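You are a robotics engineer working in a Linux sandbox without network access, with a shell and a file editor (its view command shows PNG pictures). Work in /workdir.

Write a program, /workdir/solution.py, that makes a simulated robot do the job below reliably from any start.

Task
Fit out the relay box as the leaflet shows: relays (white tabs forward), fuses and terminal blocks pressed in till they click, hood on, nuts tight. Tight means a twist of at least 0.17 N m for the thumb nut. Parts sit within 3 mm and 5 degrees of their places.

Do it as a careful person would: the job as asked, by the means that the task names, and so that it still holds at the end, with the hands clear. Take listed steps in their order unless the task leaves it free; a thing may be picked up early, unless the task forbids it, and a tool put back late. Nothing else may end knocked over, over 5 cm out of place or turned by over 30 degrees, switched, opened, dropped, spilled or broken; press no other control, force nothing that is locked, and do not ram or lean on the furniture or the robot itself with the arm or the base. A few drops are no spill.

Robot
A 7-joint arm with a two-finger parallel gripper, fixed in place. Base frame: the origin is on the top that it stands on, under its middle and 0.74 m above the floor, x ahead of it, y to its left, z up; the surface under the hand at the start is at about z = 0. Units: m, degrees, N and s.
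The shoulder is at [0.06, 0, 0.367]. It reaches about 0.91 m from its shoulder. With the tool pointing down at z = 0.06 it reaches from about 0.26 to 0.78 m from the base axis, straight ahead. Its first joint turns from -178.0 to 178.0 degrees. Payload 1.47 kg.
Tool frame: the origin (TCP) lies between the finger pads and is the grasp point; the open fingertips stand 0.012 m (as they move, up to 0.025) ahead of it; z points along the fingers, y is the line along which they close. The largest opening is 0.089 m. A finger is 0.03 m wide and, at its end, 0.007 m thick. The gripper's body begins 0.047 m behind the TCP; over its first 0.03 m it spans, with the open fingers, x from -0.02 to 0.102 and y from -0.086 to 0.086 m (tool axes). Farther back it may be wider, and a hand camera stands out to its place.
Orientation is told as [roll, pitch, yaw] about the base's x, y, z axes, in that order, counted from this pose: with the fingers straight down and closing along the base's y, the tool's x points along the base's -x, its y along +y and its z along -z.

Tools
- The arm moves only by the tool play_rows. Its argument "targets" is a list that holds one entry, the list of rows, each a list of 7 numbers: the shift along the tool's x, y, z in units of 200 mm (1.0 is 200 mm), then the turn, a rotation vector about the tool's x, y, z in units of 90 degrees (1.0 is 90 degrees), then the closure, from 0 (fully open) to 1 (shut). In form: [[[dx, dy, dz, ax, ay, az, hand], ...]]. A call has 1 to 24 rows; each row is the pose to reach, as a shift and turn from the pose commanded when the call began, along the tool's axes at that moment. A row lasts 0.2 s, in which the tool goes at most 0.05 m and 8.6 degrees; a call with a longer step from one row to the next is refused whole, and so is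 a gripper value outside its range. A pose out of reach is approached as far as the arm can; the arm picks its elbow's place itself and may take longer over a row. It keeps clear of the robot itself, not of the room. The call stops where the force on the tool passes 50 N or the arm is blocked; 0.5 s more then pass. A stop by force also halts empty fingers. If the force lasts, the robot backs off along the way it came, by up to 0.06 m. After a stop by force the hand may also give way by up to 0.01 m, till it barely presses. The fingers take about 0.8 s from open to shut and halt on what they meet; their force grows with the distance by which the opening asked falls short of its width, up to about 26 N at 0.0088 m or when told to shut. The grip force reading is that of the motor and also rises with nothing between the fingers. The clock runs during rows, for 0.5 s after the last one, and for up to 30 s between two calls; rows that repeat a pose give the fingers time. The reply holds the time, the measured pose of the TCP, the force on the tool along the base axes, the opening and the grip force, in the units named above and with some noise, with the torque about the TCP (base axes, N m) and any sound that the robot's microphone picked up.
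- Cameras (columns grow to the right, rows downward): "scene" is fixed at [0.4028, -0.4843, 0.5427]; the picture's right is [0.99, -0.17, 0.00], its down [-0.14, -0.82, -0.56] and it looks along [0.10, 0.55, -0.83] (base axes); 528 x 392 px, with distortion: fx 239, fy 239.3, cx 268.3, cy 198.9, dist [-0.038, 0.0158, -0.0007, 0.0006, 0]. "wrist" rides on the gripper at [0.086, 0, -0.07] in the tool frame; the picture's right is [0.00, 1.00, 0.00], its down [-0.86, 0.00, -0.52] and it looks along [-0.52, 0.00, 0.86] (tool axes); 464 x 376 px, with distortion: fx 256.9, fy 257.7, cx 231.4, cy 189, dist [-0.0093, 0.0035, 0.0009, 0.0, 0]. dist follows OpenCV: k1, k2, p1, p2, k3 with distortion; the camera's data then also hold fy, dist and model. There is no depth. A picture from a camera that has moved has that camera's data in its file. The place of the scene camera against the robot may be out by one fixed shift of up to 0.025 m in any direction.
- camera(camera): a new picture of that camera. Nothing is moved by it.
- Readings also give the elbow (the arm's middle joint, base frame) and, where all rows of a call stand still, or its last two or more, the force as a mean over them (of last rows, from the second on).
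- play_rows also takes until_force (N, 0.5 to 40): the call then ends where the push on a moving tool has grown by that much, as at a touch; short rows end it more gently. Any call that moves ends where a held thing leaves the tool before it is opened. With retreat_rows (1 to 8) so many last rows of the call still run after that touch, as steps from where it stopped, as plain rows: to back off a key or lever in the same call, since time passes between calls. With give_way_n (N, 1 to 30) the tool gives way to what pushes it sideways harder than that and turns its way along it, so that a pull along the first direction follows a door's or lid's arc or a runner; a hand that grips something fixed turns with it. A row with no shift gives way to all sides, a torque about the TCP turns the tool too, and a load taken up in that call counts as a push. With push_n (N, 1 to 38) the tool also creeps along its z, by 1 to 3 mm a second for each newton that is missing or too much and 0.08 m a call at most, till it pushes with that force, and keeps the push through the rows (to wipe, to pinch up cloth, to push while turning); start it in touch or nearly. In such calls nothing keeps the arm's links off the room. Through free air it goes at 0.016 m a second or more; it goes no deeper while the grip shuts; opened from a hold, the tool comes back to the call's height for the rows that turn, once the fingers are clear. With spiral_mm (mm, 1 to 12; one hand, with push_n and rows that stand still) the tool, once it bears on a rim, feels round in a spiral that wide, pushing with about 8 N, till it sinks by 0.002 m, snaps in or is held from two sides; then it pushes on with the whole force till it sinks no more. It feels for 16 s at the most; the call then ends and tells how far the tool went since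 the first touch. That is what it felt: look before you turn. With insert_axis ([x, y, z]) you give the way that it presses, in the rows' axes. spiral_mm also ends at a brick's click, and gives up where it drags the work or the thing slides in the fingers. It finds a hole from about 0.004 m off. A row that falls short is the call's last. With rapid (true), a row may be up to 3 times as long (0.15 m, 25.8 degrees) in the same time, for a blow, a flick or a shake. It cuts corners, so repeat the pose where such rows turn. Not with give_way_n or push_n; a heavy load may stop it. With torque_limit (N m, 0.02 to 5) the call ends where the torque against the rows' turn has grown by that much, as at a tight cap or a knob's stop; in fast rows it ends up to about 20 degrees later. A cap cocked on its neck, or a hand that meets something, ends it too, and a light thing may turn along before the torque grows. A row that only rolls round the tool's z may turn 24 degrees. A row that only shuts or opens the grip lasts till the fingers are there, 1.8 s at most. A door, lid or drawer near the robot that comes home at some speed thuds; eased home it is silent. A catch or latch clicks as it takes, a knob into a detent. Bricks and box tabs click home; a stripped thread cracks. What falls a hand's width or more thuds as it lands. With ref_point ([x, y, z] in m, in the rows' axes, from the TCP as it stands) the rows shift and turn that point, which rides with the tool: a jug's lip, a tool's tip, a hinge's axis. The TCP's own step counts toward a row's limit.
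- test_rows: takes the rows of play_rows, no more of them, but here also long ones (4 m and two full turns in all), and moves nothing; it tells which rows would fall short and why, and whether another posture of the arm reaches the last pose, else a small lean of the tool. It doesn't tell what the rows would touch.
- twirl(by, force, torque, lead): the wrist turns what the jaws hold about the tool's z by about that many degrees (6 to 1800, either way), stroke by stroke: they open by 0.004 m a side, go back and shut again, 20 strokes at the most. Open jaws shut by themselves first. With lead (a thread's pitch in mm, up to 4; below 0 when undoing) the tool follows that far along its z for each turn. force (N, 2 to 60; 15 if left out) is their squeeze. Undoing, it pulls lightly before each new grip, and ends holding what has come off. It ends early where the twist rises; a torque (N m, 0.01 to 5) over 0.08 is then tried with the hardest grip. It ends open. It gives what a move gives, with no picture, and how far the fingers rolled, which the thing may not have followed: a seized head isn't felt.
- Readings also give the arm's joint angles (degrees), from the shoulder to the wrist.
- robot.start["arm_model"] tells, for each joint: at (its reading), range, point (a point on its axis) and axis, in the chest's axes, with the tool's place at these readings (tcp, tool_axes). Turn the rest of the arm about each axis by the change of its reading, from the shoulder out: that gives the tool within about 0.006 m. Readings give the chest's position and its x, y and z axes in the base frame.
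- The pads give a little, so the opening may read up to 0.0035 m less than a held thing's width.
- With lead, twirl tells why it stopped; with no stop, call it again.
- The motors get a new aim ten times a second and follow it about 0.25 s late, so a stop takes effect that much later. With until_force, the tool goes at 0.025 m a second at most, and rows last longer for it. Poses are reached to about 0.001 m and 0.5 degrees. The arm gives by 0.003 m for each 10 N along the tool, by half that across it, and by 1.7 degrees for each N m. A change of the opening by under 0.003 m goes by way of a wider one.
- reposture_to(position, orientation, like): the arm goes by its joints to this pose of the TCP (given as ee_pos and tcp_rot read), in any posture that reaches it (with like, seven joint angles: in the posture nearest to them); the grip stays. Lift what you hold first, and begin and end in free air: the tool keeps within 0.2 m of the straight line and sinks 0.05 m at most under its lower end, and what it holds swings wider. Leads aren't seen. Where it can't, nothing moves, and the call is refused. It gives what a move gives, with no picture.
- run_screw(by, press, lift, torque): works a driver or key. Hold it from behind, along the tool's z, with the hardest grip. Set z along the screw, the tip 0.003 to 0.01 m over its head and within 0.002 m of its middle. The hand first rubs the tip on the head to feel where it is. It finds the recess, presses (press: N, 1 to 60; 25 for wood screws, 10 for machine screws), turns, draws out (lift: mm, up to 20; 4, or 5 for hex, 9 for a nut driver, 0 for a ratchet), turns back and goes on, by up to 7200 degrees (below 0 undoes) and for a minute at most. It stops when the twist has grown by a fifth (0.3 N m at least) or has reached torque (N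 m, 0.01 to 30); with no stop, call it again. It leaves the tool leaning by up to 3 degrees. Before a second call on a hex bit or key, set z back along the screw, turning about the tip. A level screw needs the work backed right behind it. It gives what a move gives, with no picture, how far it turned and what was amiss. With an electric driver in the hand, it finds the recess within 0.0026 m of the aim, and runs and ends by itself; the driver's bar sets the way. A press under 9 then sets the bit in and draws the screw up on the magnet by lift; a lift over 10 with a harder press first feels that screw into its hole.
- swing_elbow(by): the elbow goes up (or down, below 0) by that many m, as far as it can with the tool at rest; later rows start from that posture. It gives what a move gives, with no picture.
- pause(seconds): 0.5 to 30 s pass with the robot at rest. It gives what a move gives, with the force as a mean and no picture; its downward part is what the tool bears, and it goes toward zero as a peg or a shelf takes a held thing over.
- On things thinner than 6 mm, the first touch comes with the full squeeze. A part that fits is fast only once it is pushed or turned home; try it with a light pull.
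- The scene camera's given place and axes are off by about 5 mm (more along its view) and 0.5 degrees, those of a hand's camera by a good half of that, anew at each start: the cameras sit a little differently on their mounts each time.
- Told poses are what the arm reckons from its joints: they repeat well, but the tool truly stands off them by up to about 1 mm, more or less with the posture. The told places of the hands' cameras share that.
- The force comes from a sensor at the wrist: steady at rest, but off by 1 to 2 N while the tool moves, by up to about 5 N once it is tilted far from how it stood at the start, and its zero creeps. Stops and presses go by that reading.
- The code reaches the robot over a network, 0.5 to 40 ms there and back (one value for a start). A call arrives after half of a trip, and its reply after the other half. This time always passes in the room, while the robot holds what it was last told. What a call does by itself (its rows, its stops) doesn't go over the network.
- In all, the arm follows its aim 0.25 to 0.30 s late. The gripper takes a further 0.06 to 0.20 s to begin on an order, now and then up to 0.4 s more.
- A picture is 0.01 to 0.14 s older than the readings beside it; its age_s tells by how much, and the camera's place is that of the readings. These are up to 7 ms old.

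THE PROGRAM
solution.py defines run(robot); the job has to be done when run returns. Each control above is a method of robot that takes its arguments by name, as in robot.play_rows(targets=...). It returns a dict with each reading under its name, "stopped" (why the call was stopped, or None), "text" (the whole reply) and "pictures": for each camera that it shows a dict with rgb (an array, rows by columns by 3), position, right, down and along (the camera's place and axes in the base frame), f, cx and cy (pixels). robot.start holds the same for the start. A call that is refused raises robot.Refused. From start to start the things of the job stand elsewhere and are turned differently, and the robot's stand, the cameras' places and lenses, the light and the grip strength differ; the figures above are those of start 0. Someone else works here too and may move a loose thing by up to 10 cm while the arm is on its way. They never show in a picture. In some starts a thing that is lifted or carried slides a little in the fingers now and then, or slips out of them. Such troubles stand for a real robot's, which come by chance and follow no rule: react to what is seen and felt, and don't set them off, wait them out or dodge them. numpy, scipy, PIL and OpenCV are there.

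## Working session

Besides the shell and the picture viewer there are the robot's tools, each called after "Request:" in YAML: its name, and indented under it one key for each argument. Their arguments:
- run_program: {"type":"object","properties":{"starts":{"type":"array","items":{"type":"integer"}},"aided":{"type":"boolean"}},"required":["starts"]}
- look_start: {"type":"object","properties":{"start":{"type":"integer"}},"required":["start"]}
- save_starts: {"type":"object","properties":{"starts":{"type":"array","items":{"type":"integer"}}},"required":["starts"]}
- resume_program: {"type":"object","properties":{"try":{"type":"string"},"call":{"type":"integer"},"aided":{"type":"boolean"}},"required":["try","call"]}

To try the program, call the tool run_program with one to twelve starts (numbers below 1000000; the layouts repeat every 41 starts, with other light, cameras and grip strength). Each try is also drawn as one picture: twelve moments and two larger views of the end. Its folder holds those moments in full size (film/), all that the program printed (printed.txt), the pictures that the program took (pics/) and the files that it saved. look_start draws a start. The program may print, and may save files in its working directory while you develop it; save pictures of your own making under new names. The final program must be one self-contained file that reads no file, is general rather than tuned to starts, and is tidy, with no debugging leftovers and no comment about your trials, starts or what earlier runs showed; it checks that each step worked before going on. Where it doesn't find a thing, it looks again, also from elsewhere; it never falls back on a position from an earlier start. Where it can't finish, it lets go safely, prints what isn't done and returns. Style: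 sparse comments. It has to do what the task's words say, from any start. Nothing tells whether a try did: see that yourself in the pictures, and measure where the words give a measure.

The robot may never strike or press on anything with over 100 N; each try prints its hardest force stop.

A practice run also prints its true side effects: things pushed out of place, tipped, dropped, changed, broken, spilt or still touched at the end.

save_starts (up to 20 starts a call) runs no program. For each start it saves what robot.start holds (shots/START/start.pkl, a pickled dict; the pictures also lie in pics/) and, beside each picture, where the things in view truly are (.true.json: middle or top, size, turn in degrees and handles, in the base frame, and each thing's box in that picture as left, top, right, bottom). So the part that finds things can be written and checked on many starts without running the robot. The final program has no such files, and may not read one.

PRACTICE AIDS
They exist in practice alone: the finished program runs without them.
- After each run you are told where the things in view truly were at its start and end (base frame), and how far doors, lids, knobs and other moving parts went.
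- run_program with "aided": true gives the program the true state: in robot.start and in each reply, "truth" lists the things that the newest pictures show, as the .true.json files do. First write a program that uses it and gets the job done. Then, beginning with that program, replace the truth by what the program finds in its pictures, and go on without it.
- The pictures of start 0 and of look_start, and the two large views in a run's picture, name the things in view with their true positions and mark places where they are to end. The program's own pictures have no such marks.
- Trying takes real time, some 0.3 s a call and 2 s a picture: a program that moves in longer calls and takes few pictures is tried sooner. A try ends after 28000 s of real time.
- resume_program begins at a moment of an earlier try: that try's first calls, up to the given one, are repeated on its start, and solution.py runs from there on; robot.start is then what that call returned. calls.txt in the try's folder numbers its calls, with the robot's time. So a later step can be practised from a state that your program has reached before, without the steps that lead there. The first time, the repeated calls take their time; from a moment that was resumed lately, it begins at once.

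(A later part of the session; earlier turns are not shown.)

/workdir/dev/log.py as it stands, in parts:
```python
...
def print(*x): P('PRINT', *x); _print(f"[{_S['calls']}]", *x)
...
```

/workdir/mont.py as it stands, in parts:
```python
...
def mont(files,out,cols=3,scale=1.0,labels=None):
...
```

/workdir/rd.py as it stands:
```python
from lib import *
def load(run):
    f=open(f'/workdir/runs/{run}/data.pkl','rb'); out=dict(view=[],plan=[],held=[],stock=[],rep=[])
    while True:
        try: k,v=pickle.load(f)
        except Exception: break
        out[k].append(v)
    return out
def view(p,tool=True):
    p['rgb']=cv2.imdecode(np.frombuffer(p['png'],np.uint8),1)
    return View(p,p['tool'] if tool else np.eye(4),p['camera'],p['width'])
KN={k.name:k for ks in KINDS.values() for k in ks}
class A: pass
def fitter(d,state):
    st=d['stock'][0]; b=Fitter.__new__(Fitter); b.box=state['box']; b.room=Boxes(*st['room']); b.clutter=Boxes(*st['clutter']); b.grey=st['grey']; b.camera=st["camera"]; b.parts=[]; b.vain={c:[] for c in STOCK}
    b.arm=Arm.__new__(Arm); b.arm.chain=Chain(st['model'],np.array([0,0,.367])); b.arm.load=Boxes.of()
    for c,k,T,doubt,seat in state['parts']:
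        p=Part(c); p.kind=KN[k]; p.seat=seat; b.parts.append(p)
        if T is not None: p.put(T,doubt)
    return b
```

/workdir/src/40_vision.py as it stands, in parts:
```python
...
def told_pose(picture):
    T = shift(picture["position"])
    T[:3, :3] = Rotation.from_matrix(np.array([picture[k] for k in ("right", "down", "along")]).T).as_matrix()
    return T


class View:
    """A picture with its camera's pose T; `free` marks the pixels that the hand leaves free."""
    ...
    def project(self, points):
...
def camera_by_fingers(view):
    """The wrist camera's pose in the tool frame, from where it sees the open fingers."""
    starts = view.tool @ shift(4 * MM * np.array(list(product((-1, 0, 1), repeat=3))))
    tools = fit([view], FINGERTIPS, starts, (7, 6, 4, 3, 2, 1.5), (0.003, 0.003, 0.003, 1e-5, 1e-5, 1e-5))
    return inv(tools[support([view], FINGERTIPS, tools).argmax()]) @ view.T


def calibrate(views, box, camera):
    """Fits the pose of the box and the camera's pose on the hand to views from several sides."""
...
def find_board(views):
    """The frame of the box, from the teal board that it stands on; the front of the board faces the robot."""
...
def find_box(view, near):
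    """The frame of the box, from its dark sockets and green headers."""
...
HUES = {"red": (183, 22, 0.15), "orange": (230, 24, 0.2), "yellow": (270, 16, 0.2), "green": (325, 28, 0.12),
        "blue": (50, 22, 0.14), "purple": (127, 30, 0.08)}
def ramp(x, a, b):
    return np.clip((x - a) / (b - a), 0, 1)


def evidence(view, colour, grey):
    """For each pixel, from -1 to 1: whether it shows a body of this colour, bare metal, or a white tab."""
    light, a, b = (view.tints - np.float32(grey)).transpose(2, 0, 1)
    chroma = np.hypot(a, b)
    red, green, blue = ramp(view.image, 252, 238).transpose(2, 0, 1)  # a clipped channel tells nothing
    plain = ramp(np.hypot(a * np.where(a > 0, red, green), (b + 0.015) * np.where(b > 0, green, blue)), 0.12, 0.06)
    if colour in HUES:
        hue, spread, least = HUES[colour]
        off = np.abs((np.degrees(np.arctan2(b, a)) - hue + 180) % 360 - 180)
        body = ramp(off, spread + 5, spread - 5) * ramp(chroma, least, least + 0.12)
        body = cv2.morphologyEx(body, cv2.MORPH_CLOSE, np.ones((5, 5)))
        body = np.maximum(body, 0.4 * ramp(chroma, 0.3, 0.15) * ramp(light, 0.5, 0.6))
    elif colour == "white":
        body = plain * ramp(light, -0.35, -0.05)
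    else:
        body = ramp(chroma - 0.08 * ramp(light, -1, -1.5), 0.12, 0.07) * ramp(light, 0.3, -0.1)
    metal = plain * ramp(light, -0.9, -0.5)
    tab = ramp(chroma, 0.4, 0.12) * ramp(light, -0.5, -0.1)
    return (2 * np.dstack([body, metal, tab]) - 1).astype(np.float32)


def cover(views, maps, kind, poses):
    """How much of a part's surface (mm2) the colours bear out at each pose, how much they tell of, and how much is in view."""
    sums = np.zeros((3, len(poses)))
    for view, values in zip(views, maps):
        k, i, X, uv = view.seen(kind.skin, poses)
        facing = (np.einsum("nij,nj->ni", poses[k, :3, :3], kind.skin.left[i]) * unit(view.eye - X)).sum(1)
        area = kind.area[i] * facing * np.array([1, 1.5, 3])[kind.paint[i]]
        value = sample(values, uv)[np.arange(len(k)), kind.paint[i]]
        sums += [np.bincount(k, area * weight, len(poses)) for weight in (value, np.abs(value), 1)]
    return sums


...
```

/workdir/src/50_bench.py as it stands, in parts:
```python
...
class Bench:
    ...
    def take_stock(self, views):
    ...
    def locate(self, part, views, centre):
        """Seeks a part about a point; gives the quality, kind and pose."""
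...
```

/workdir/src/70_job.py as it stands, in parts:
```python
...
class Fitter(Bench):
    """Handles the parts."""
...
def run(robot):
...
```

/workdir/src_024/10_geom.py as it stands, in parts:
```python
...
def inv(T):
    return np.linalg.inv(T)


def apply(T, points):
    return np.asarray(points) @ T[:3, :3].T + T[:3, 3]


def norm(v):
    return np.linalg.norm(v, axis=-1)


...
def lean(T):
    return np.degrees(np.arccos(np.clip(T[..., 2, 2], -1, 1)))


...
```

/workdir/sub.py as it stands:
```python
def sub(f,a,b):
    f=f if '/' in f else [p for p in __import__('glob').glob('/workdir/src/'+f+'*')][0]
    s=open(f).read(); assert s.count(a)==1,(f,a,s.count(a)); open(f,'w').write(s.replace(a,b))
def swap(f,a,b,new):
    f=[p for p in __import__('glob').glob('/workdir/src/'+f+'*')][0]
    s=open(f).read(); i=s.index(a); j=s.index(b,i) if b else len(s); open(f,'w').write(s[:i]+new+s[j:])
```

View /workdir/runs/025_start214/film.png

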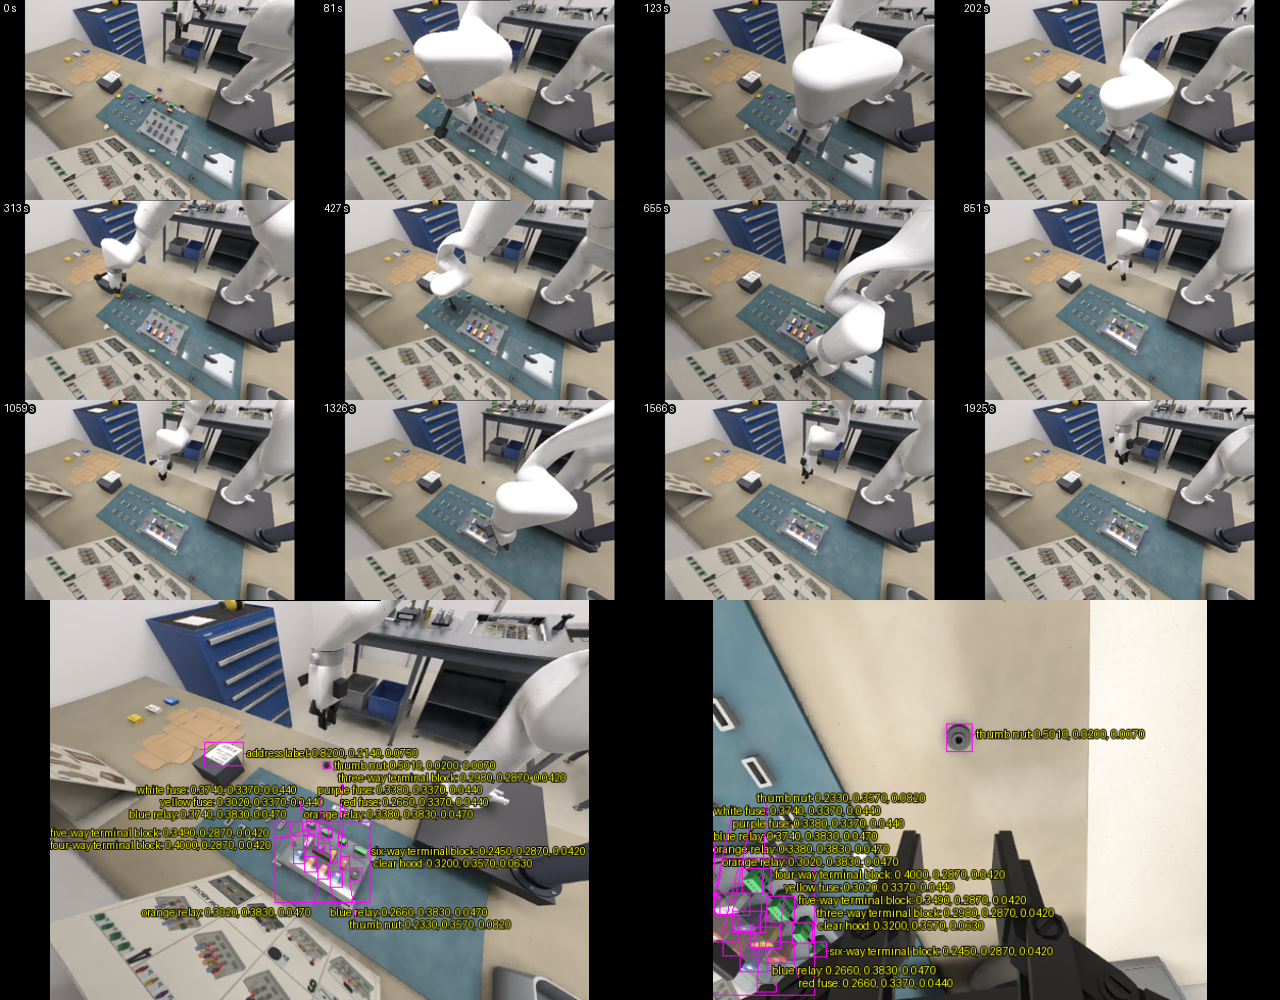

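```bash
cd /workdir; export OMP_NUM_THREADS=1 OPENBLAS_NUM_THREADS=1; cat >> rd.py <<'E'
import glob as _gl
def clean(run):
    "views (by call) and a Fitter with box/camera/grey/room for a run without the dev log"
    s=int(run.split('start')[1]); st=pickle.load(open(f'/workdir/shots/{s%41}/start.pkl','rb'))
    class R: start=st
    b=Fitter(R); told=b.camera; V={}
    def pic(f):
        p=json.load(open(f[:-3]+'json')); p['rgb']=cv2.imread(f)[:,:,::-1].copy(); return p
    F=sorted(_gl.glob(f'/workdir/runs/{run}/pics/*_wrist.png'),key=lambda f:int(f.split('/')[-1].split('_')[0]))
    p0=pic(F[0]); told=inv(b.arm.pose)@told_pose(p0)
    for f in F:
        p=pic(f); V[int(f.split('/')[-1].split('_')[0])]=View(p,told_pose(p)@inv(told),told)
    L=list(V.values()); sc,box=find_board([View(pic(F[0].replace('wrist','scene'))),L[0]])
    cam=camera_by_fingers(L[1]); L[1].T=L[1].tool@cam; sc,box=find_box(L[1],box)
    box,cam=calibrate(L[1:5],box,cam); b.box,b.camera=calibrate(L[1:10],box,cam)
    for v in L[10:]: v.T=v.tool@b.camera
    spot=b.spot; b.spot=lambda *a:None; b.take_stock(L[1:10]); del b.spot
    return b,V
def crops(b,V,c,h,lo,hi,name='m',near=9,n=15):
    ims=[];L=[]
    for call,v in V.items():
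        u=v.project(np.array(c))
        if not lo<=call<=hi or not (0<u[0]<464 and 0<u[1]<350) or norm(v.eye-c)>near: continue
        s=125/h; A=np.array([[s,0,-(u[0]-h)*s],[0,s,-(u[1]-h)*s]],float)
        ims.append(cv2.warpAffine(np.clip(v.image,0,255).astype(np.uint8)[:,:,::-1].copy(),A,(250,250),flags=cv2.INTER_CUBIC)); L.append(call)
    mont(ims[:n],'v/'+name+'.png',5,1,L[:n])
E
cat > t_215.py <<'E'
from rd import *
b,V=clean('025_start215'); c=np.array([.411,-.253,.008]); print(b.grey, apply(inv(b.box),c)*1e3)
crops(b,V,c,30,0,200,n=10)
for call,v in list(V.items())[:30]:
    u=v.project(c+[0,0,.008])
    if 0<u[0]<464 and 0<u[1]<350:
        t=v.tints[int(u[1]),int(u[0])]-b.grey; print(call,t,np.degrees(np.arctan2(t[2],t[1]))%360,v.image[int(u[1]),int(u[0])],evidence(v,'orange',b.grey)[int(u[1]),int(u[0])])
old=b.locate
def loc(p,v,c):
    r=old(p,v,c); print(p,round(r[0],2),apply(inv(b.box),r[2][:3,3])*1e3,lean(r[2]).round(),len(v)); return r
b.locate=loc; b.spot(list(V.values())[1:10],b.parts[:5])
E
python t_215.py
```

```text
[ 5.21 -0.03 -0.04] [ 195.15 -233.73    6.  ]
0 [ 0.33  0.03 -0.04] 310.98831301511166 [255. 255. 234.] [-1.  1.  1.]
7 [ 0.27  0.03 -0.19] 278.5945537114599 [255. 255. 201.] [-1.   -1.    0.48]
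12 [ 0.21 -0.01 -0.29] 267.02462001450243 [255. 242. 172.] [-1.  -1.  -0.2]
15 [ 0.27  0.03 -0.22] 278.6970820984861 [255. 254. 194.] [-1.   -1.    0.28]
32 [ 0.27  0.03 -0.22] 278.82253853527 [255. 255. 194.] [-1.   -1.    0.27]
34 [ 0.22  0.04 -0.35] 275.83640417150144 [254. 255. 170.] [-1.   -1.   -0.64]
36 [ 0.3   0.03 -0.12] 285.86879421707573 [255. 255. 215.] [-1.   -0.53  0.96]
39 [ 0.31  0.03 -0.08] 292.90697356441206 [254. 254. 224.] [-1.    0.84  1.  ]
41 [0.35 0.03 0.05] 53.80783920926758 [254. 254. 255.] [-1.  1.  1.]
55 [ 0.28  0.03 -0.17] 280.7881891219625 [255. 255. 204.] [-1.   -1.    0.59]
62 [ 0.34  0.04 -0.01] 350.4542384376751 [254. 255. 241.] [-1.  1.  1.]
68 [0.36 0.03 0.04] 52.54209723668039 [255. 255. 255.] [-1.  1.  1.]
hood 0.36 [222.1  -22.25  85.38] 0.0 2
hood 0.37 [296.2  237.49  58.8 ] 0.0 1
hood 0.41 [304.16 225.29  67.55] 0.0 1
hood 0.37 [-247.86  223.08   59.86] 0.0 1
hood 0.4 [-314.38  155.96   67.26] 0.0 1
blue relay 0.38 [ 65.68 108.18  30.45] 0.0 3
blue relay -0.18 [213.45 -73.3   21.88] 128.0 3
blue relay -0.18 [213.45 -73.3   21.88] 128.0 3
orange relay 0.52 [343.78  92.18  29.01] 0.0 2
```

View /workdir/v/m.png

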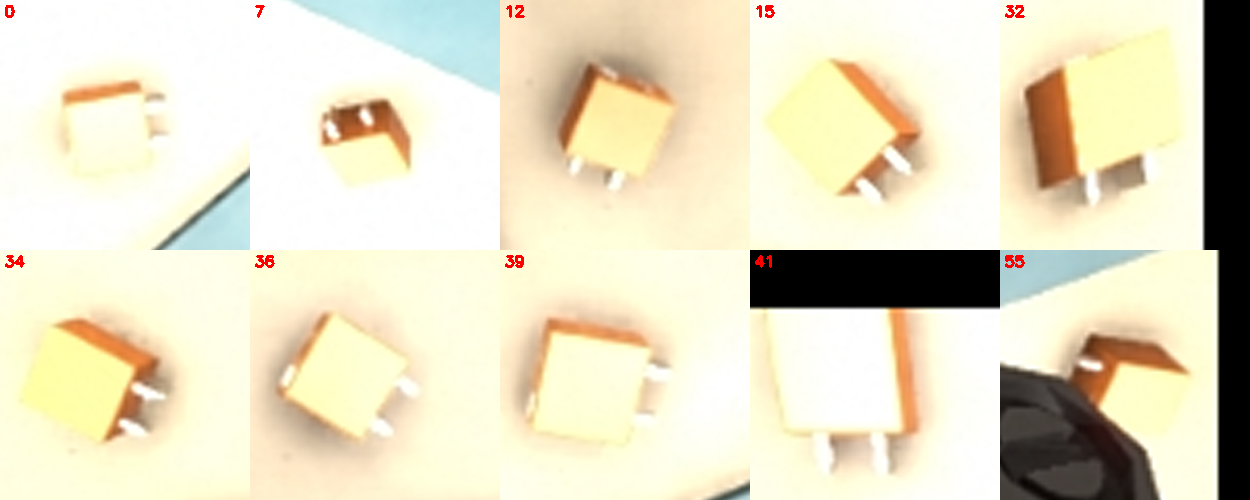

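```bash
cd /workdir; python - <<'E'
import cv2,numpy as np,glob
F=sorted(glob.glob('runs/025_start215/pics/*_wrist.png'))
I=[cv2.imread(F[i]) for i in (1,2,5,6,7,8)]
cv2.imwrite('v/m.png',np.vstack([np.hstack(I[:3]),np.hstack(I[3:])]))
E
ls runs/025_start215/pics/*_wrist.png | sed 's/.*\///; s/_wrist.png//' | tr '\n' ' '
```

```text
000 002 005 007 010 012 015 017 021 023 026 028 032 034 036 039 041 043 046 048 050 053 055 057 060 062 065 068 071 073 076 078 082 091 101 103 107 114 123 125 129 138 147 149 152 155 157 159 161 163 165 168 170 172 174 176 178 181 183 186 188 191 193 195 197 199 202 204 206 208 210 213 216 218 220 222 224 226 229 231 234 236 238 240 242 245 247 249 251 253 255 257 259 262 264 267 269 271 273 276 278 280 282 284 286 288 290 294 296 298 300 302 304 306 309 311 314 316 318 320 322 324 327 329 331 333 335 337 339 341 343 347 349 351 353 355 357 359 361 363 366 368 370 373 375 377 379 381 383 385 388 390 393 395 397 399 401 403 405 407 410 412 414 416 418 420 422 425 427 429 431 434 436 438 440 442 444 446 448 450 452 455 457 459 461 463 465 467 470 472 474 476 478 480 483 
```

View /workdir/v/m.png

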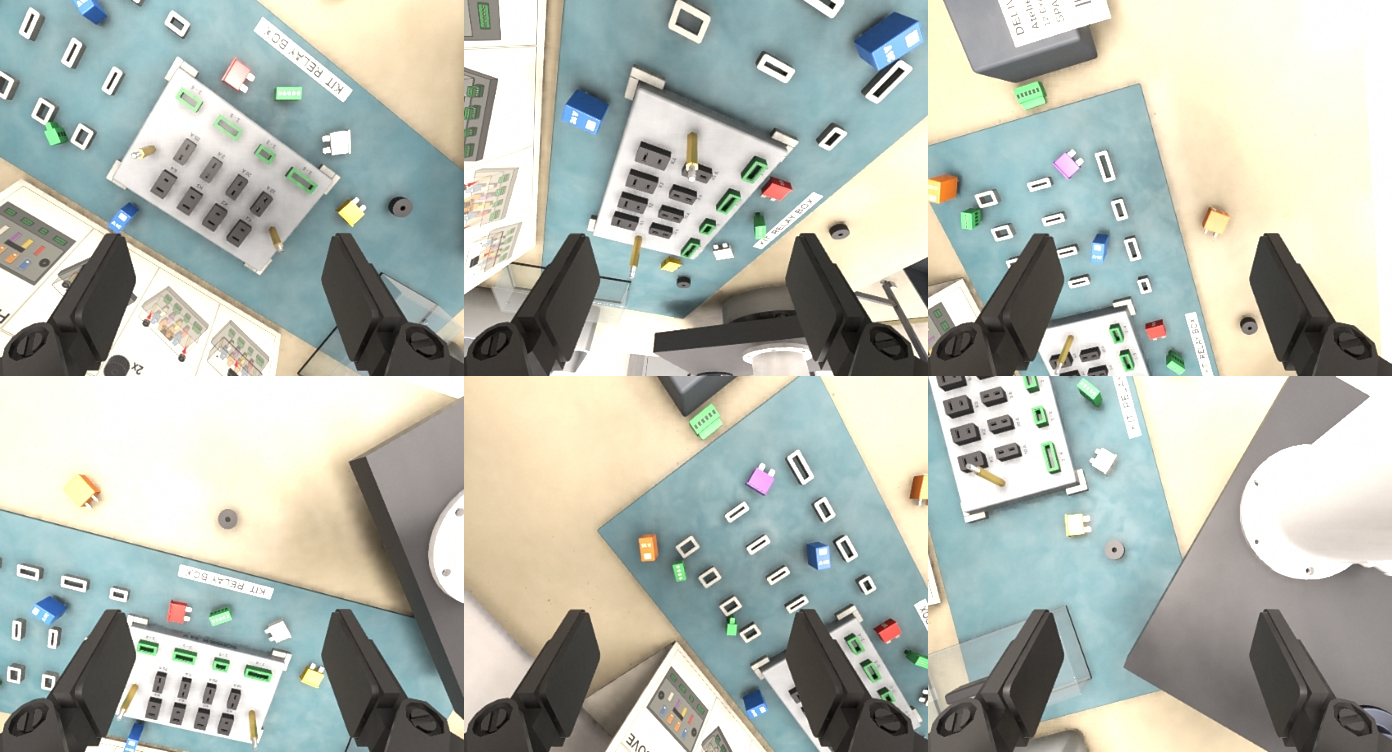

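```bash
cd /workdir; export OMP_NUM_THREADS=1 OPENBLAS_NUM_THREADS=1; python - <<'E'
from sub import *
sub('/workdir/rd.py','''    p0=pic(F[0]); told=inv(b.arm.pose)@told_pose(p0)
''','')
E
cat > t_215.py <<'E'
from rd import *
b,V=clean('025_start215'); print(b.grey)
old=b.locate
def loc(p,v,c):
    r=old(p,v,c); print(p,round(r[0],2),r[2][:3,3]*1e3,lean(r[2]).round(),len(v),end=' | '); return r
b.locate=loc; b.spot(list(V.values())[1:10]); print()
p=b.parts[4]; p.pose=None
for calls in ((32,34),(34,36),(36,39),(32,34,36)): b.locate(p,[V[c] for c in calls],np.array([.411,-.253,.008]))
E
python t_215.py; cp src/40_vision.py /tmp/40_old.py; python - <<'E'
from sub import *
swap('40','def evidence(view, colour, grey):','def cover(',
'''def evidence(view, colour, grey):
    """For each pixel, from -1 to 1: whether it shows a body of this colour, bare metal, or a white tab.

    A channel that is clipped may truly be brighter than it reads.
    """
    light, a, b = (view.tints - np.float32(grey)).transpose(2, 0, 1)
    red, green, blue = clipped = ramp(view.image, 238, 252).transpose(2, 0, 1)
    chroma = np.hypot(a, b)
    plain = ramp(np.hypot(a * (1 - np.where(a > 0, red, green)), (b + 0.015) * (1 - np.where(b > 0, green, blue))), 0.12, 0.06)
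    if colour in HUES:
        hue, spread, least = HUES[colour]
        if colour in ("orange", "yellow"):
            a = a - red * np.maximum(a - b / np.tan(np.radians(hue)), 0)
        off = np.abs((np.degrees(np.arctan2(b, a)) - hue + 180) % 360 - 180)
        body = ramp(off, spread + 5, spread - 5) * ramp(np.hypot(a, b), least, least + 0.12)
        body = cv2.morphologyEx(body, cv2.MORPH_CLOSE, np.ones((5, 5)))
        glare = np.maximum(0.4 * ramp(light, 0.5, 0.6), 0.45 * np.median(clipped, 0))
        body = np.maximum(body, glare * ramp(chroma, 0.3, 0.15))
    elif colour == "white":
        body = plain * ramp(light, -0.35, -0.05)
    else:
        body = ramp(chroma - 0.08 * ramp(light, -1, -1.5), 0.12, 0.07) * ramp(light, 0.3, -0.1)
    metal = plain * ramp(light, -0.9, -0.5)
    tab = ramp(chroma, 0.4, 0.12) * ramp(light, -0.5, -0.1)
    return (2 * np.dstack([body, metal, tab]) - 1).astype(np.float32)


''')
E
echo; echo NEW; python t_215.py
```

```text
[ 5.21 -0.03 -0.04]
hood 0.86 [268.3  332.84  67.6 ] 0.0 1 | blue relay 0.77 [ 533.27 -154.67   29.9 ] 0.0 3 | blue relay 0.56 [560.18  73.01  29.98] 0.0 3 | orange relay 0.69 [ 740.83 -129.58   29.38] 0.0 2 | orange relay 0.0 [ 412.13 -258.18    7.69] 90.0 3 | terminal block 0.86 [344.46 -33.43  24.37] 0.0 3 | terminal block 0.81 [616.93 -34.9   16.54] 90.0 3 | terminal block 0.82 [ 699.28 -104.99   24.39] 0.0 3 | terminal block 0.88 [ 698.97 -285.16    6.03] 90.0 2 | red fuse 0.82 [396.79 -64.3   13.82] 87.0 3 | yellow fuse 0.51 [279.69 122.12  13.97] 90.0 3 | purple fuse 0.81 [ 620.45 -228.71   13.46] 87.0 2 | black nut 0.8 [ 273.26 -137.99    9.19] 0.0 3 | black nut 0.76 [218.11 124.15  17.7 ] 0.0 3 | white fuse 0.78 [287.58  31.01  13.94] 87.0 3 | 
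orange relay 0.0 [ 411.46 -252.92   14.63] 180.0 2 | orange relay 0.0 [ 401.78 -260.85   21.56] 0.0 2 | orange relay 0.0 [ 404.84 -262.25   22.06] 0.0 2 | orange relay 0.0 [ 410.97 -253.33   13.91] 180.0 3 | 
NEW
[ 5.21 -0.03 -0.04]
hood 0.86 [268.3  332.84  67.6 ] 0.0 1 | blue relay 0.79 [ 533.32 -154.67   29.91] 0.0 3 | blue relay 0.66 [560.19  73.01  29.99] 0.0 3 | orange relay 0.84 [ 740.83 -129.58   29.37] 0.0 2 | orange relay 0.83 [ 412.53 -258.17    8.57] 90.0 3 | terminal block 0.86 [344.46 -33.39  24.36] 0.0 3 | terminal block 0.81 [616.93 -34.9   16.53] 90.0 3 | terminal block 0.82 [ 699.26 -105.02   24.38] 0.0 3 | terminal block 0.88 [ 699.01 -285.19    6.03] 90.0 2 | red fuse 0.82 [396.8  -64.28  13.83] 87.0 3 | yellow fuse 0.68 [279.69 122.08  13.97] 90.0 3 | purple fuse 0.81 [ 620.31 -228.61   13.33] 90.0 2 | black nut 0.8 [ 273.26 -137.99    9.19] 0.0 3 | black nut 0.76 [218.11 124.15  17.7 ] 0.0 3 | white fuse 0.78 [287.58  31.01  13.94] 87.0 3 | 
orange relay 0.79 [ 412.77 -258.77    8.02] 90.0 2 | orange relay 0.71 [ 412.95 -258.8     7.69] 90.0 2 | orange relay 0.39 [ 412.41 -258.79    7.96] 90.0 2 | orange relay 0.72 [ 412.72 -258.73    8.02] 90.0 3 | 
```

```bash
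cd /workdir; ls; wc -l src/*
```

```text
__pycache__
a.txt
b.txt
base0.py
box0.pkl
build.sh
cal.pkl
cal1.0.pkl
cal2.2.pkl
cal3.pkl
col.pkl
crop.py
dev
fitbox.py
fitparts.py
keep_016.py
keep_017.py
keep_018.py
keep_019.py
keep_020.py
keep_021.py
keep_025_clean.py
layouts.py
lg.py
lib.py
mont.py
parts.pkl
pics
rd.py
runs
shots
solution.py
src
src_024
src_old1
start0
stock.pkl
sub.py
survey.py
survey2.py
t_215.py
t_38.py
t_47.py
t_49.py
t_56.py
t_67.py
t_bias.py
t_blk.py
t_board.py
t_cal.py
t_cal2.py
t_cast.py
t_cast2.py
t_cast3.py
t_col.py
t_crop.py
t_ev.py
t_expo.py
t_face.py
t_fing.py
t_first.py
t_first2.py
t_geo.py
t_grey.py
t_h0.py
t_held.py
t_hit.py
t_hood.py
t_hood2.py
t_hz.py
t_ik.py
t_insp.py
t_leaf.py
t_leaf2.py
t_leaf3.py
t_nb.py
t_nb2.py
t_nutcol.py
t_part.py
t_pic.py
t_plan.py
t_planner.py
t_post.py
t_q4.py
t_ref.py
t_rep.py
t_rep2.py
t_rep3.py
t_rep4.py
t_rep5.py
t_rep6.py
t_room.py
t_route.py
t_route2.py
t_show.py
t_slide.py
t_spot.py
t_stock.py
t_stock2.py
t_there.py
t_tilts.py
t_w2.py
t_w3.py
t_w4.py
t_white.py
v
vis0.py
  184 src/10_geom.py
  333 src/20_arm.py
  144 src/30_shapes.py
  364 src/40_vision.py
  253 src/50_bench.py
  152 src/60_plan.py
  395 src/70_job.py
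 1825 total
```

```bash
cd /workdir; cat src/60_plan*
```

```text
# ---------------------------------------------------------------- planning grasps

STEEPEST = 63
WRIST_ROLL = np.array([0, 0, 0, 0, 1.6, 0, 0.4])
Move = namedtuple("Move", "cost grasp width opening rough goal first second")


def twins(kind, pose):
    """The poses in which a part looks the same."""
    return pose @ turn("z", np.arange(0, 360, {RELAY: 360, NUT: 30}.get(kind, 180)))


class Grasps:
    """Tool poses in a part's frame, with the fingertips level with its middle; `way` numbers their directions.

    The fingers close along the y axis of `frame` on a body with the half sizes `half`, or on its `outline` (x, z),
    and stop `short` of its far end.
    """

    def __init__(self, frame, half, angles, sides, yaws=(0, 180), cost=0, outline=None, short=0.5 * MM):
        self.width, self.cost, self.area = 2 * half[1], cost, max(4 * half[0] * half[2], 200e-6)
        face = half * np.array(list(product(np.linspace(-0.95, 0.95, 14), [0], np.linspace(-0.95, 0.95, 14))))
        if outline is not None:
            planes = ConvexHull(outline).equations
            inside = (face[:, ::2] @ planes[:, :2].T + planes[:, 2] < 0).all(1)
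            face, self.area = face[inside], self.area * inside.mean()
        rows = []
        for way, (angle, yaw) in enumerate(product(angles, yaws)):
            tool = turn("y", angle) @ DOWN
            x, _, z = (face @ tool[:3, :3]).T
            for side in np.array(sides) * MM:
                under = np.abs(x - side) < 0.0145
                if under.mean() > 0.3:
                    rows.append((way, frame @ turn("z", yaw) @ tool @ shift(side, 0, -fingertip(self.width)), side,
                                 np.where(under, z, np.inf), min(z[under].min() + 0.017, z.max() - short)))
        self.way, self.poses, self.side, self.spots, self.deepest = (np.array(column) for column in zip(*rows))

    def at(self, index, depth):
        return self.poses[index] @ shift(depth[:, None] * UP)

    def hold(self, index, depth):
        """The side (mm) of a square as large as the patch that a pad covers."""
        return np.sqrt((self.spots[index] < depth[:, None]).mean(1) * self.area) / MM

    def narrow(self, index, depth, pose, shape, obstacles):
        """Of these grasps, those that can take a part at a pose, and how deep they can go."""
        keep = (pose @ self.poses[index])[:, 2, 2] < -np.cos(np.radians(STEEPEST))
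        index, high = index[keep], depth[keep]
        low = np.minimum(np.quantile(self.spots[index], min(45e-6 / self.area, 1), axis=1, method="lower"), high)
        obstacles = obstacles[obstacles.distance(pose[:3, 3]) < 0.26]
        keep = shape.gap(pose @ self.at(index, low), obstacles, MM) > 0.4 * MM
        index, low, high = index[keep], low[keep], high[keep]
        for share in (1, 0.5, 0.5, 0.5, 0.5):
            middle, todo = low + share * (high - low), high - low > 0.4 * MM
            free = np.ones(len(index), bool)
            free[todo] = shape.gap(pose @ self.at(index[todo], middle[todo]), obstacles, MM) > 0.4 * MM
            low, high = np.where(free & todo, middle, low), np.where(free, high, middle)
        keep = self.hold(index, low) > 6.3
        return index[keep], low[keep]

    def best(self, index, depth):
        """The firmest grasp for each direction, and its cost."""
        cost = self.cost + 70 / self.hold(index, depth) + np.abs(self.side[index]) * 40
        order = np.argsort(cost)
        order = order[np.unique(self.way[index[order]], return_index=True)[1]]
        return index[order], depth[order], cost[order]


def square_grasps(kind, from_top):
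    """Grasps with the pads flat on two sides of a part."""
    angles, sides = ([0], range(-6, 7, 3)) if from_top else (range(-180, 180, 5), range(-21, 22, 3))
    if kind is NUT:
        return [Grasps(np.eye(4), kind.half * [0.15, 1, 1], angles[::2], range(-12, 13, 3), range(0, 360, 30))]
    rim = np.array([0, MM * (kind is FUSE), 0])
    frames = [(np.eye(4), kind.half), (turn("z", 90), kind.half[[1, 0, 2]])][:1 if kind is HOOD else 2]
    return [Grasps(frame, half + rim, angles, sides, short=(2.5 if from_top else 0.5) * MM) for frame, half in frames]


def rough_grasps(kind, pose):
    """Grasps from above across a part as it lies; it may turn as the fingers close."""
    found, flat = [], np.abs(pose[2, :3]).argmin()
    for yaw in np.arange(0, 180, 7.5):
        frame = inv(pose) @ shift(pose[:3, 3]) @ turn("z", heading(pose[:3, flat]) + yaw)
        corners = apply(inv(frame), kind.corners)
        low, high = corners.min(0), corners.max(0)
        body = apply(inv(frame), CORNERS * kind.half) - (low + high) / 2
        found.append(Grasps(frame @ shift((low + high) / 2), (high - low) / 2 * [0.6, 1, 1], range(-48, 49, 6), range(-9, 10, 3),
                            cost=1 + 6 * abs(np.sin(np.radians(2 * yaw))), outline=body[:, ::2]))
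    return found


def way_out(tool, shape, obstacles):
    """Poses by which a hand and its load come up from a grasp: directly or, from under something, sideways first."""
    ways = [[lifted(tool)]]
    for far, height, bearing in product(np.arange(0.02, 0.11, 0.02), (0.005, 0.01), range(0, 360, 15)):
        aside = shift(apply(turn("z", bearing), [far, 0, height])) @ tool
        ways.append([raised(tool, height), aside, lifted(aside)])
    merits = []
    for way in ways:
        gaps = shape.gap(np.concatenate([between(a, b, 6) for a, b in zip([tool] + way, way)]), obstacles)
        if not merits and gaps.min() > min(shape.gap(tool, obstacles)[0] - MM, 2 * MM):
            return way
        merits.append(2 * min(gaps.min(), 3 * MM) + gaps[-1] / 2 + gaps.mean() / 4 - 0.02 * apart(tool, way[-1])[0])
    return ways[np.argmax(merits)]


def moves(chain, tables, pose, goals, obstacles, shunned):
    """Ways to take a part from a pose to any of the goals with one of the grasps in the tables, the best first.

    Tool poses like the shunned ones come last, and so does grasping from the same direction.
    """
    def effort(tools, near=0, pull=0, grasping=False):
        postures, cost = chain.solve(tools, near, pull)
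        cost += (lean(tools @ DOWN) / 55) ** 4 + (postures[:, 6] / 150) ** 2
        for tool in shunned:
            way, angle = apart(tools, tool)
            cost += (way < 0.03) * (12 * (angle < 25) + 5 * grasping * (tools[:, :3, 2] @ tool[:3, 2] > 0.97))
        return postures, np.where(chain.gap(postures, obstacles) > 0.006, cost, np.inf)

    def approach(tool, posture, shape, ends):
        """The posture at the first of the ends, if the ways to all of them are clear."""
        path = np.concatenate([between(tool, end, 5) for end in ends])
        postures, cost = chain.solve(np.array(ends), posture, 10)
        if cost.max() < 30 and shape.gap(path, obstacles, MM).min() > 0 and chain.gap(postures, obstacles).min() > 0.006:
            return postures[0]

    found = []
    for grasps in tables:
        for spare in (8 * MM, 4.5 * MM):
            shape = hand(grasps.width + spare, grasps.width)
            index, depth = grasps.narrow(np.arange(len(grasps.way)), grasps.deepest, pose, shape, obstacles)
            picks, deep, grip = grasps.best(index, depth)
            first, cost = np.zeros((grasps.way.max() + 1, 7)), np.full(grasps.way.max() + 1, np.inf)
            first[grasps.way[picks]], cost[grasps.way[picks]] = effort(pose @ grasps.at(picks, deep), grasping=True)
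            keep, before = cost[grasps.way[index]] < 25, len(found)
            for goal in goals if keep.any() else ():
                both, deep, grip = grasps.best(*grasps.narrow(index[keep], depth[keep], goal, shape, obstacles))
                tools = grasps.at(both, deep)
                second, total = effort(goal @ tools, first[grasps.way[both]], WRIST_ROLL)
                total += grip + cost[grasps.way[both]] + 3 * (spare < 8 * MM) + 3 * apart(pose, goal)[0]
                found += [Move(total[i], tools[i], grasps.width, grasps.width + spare, grasps.cost > 0, goal,
                               first[grasps.way[both[i]]], second[i]) for i in np.nonzero(total < 45)[0]]
            if min((move.cost for move in found[before:]), default=np.inf) < 12:
                break
    for move in sorted(found, key=lambda move: move.cost):
        shape, a, b = hand(move.opening, move.width), pose @ move.grasp, move.goal @ move.grasp
        first = approach(a, move.first, shape, [backed(a), lifted(a)])
        second = None if first is None else approach(b, move.second, shape, [raised(b), backed(b)])
        if second is not None:
            yield move._replace(first=first, second=second)
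```

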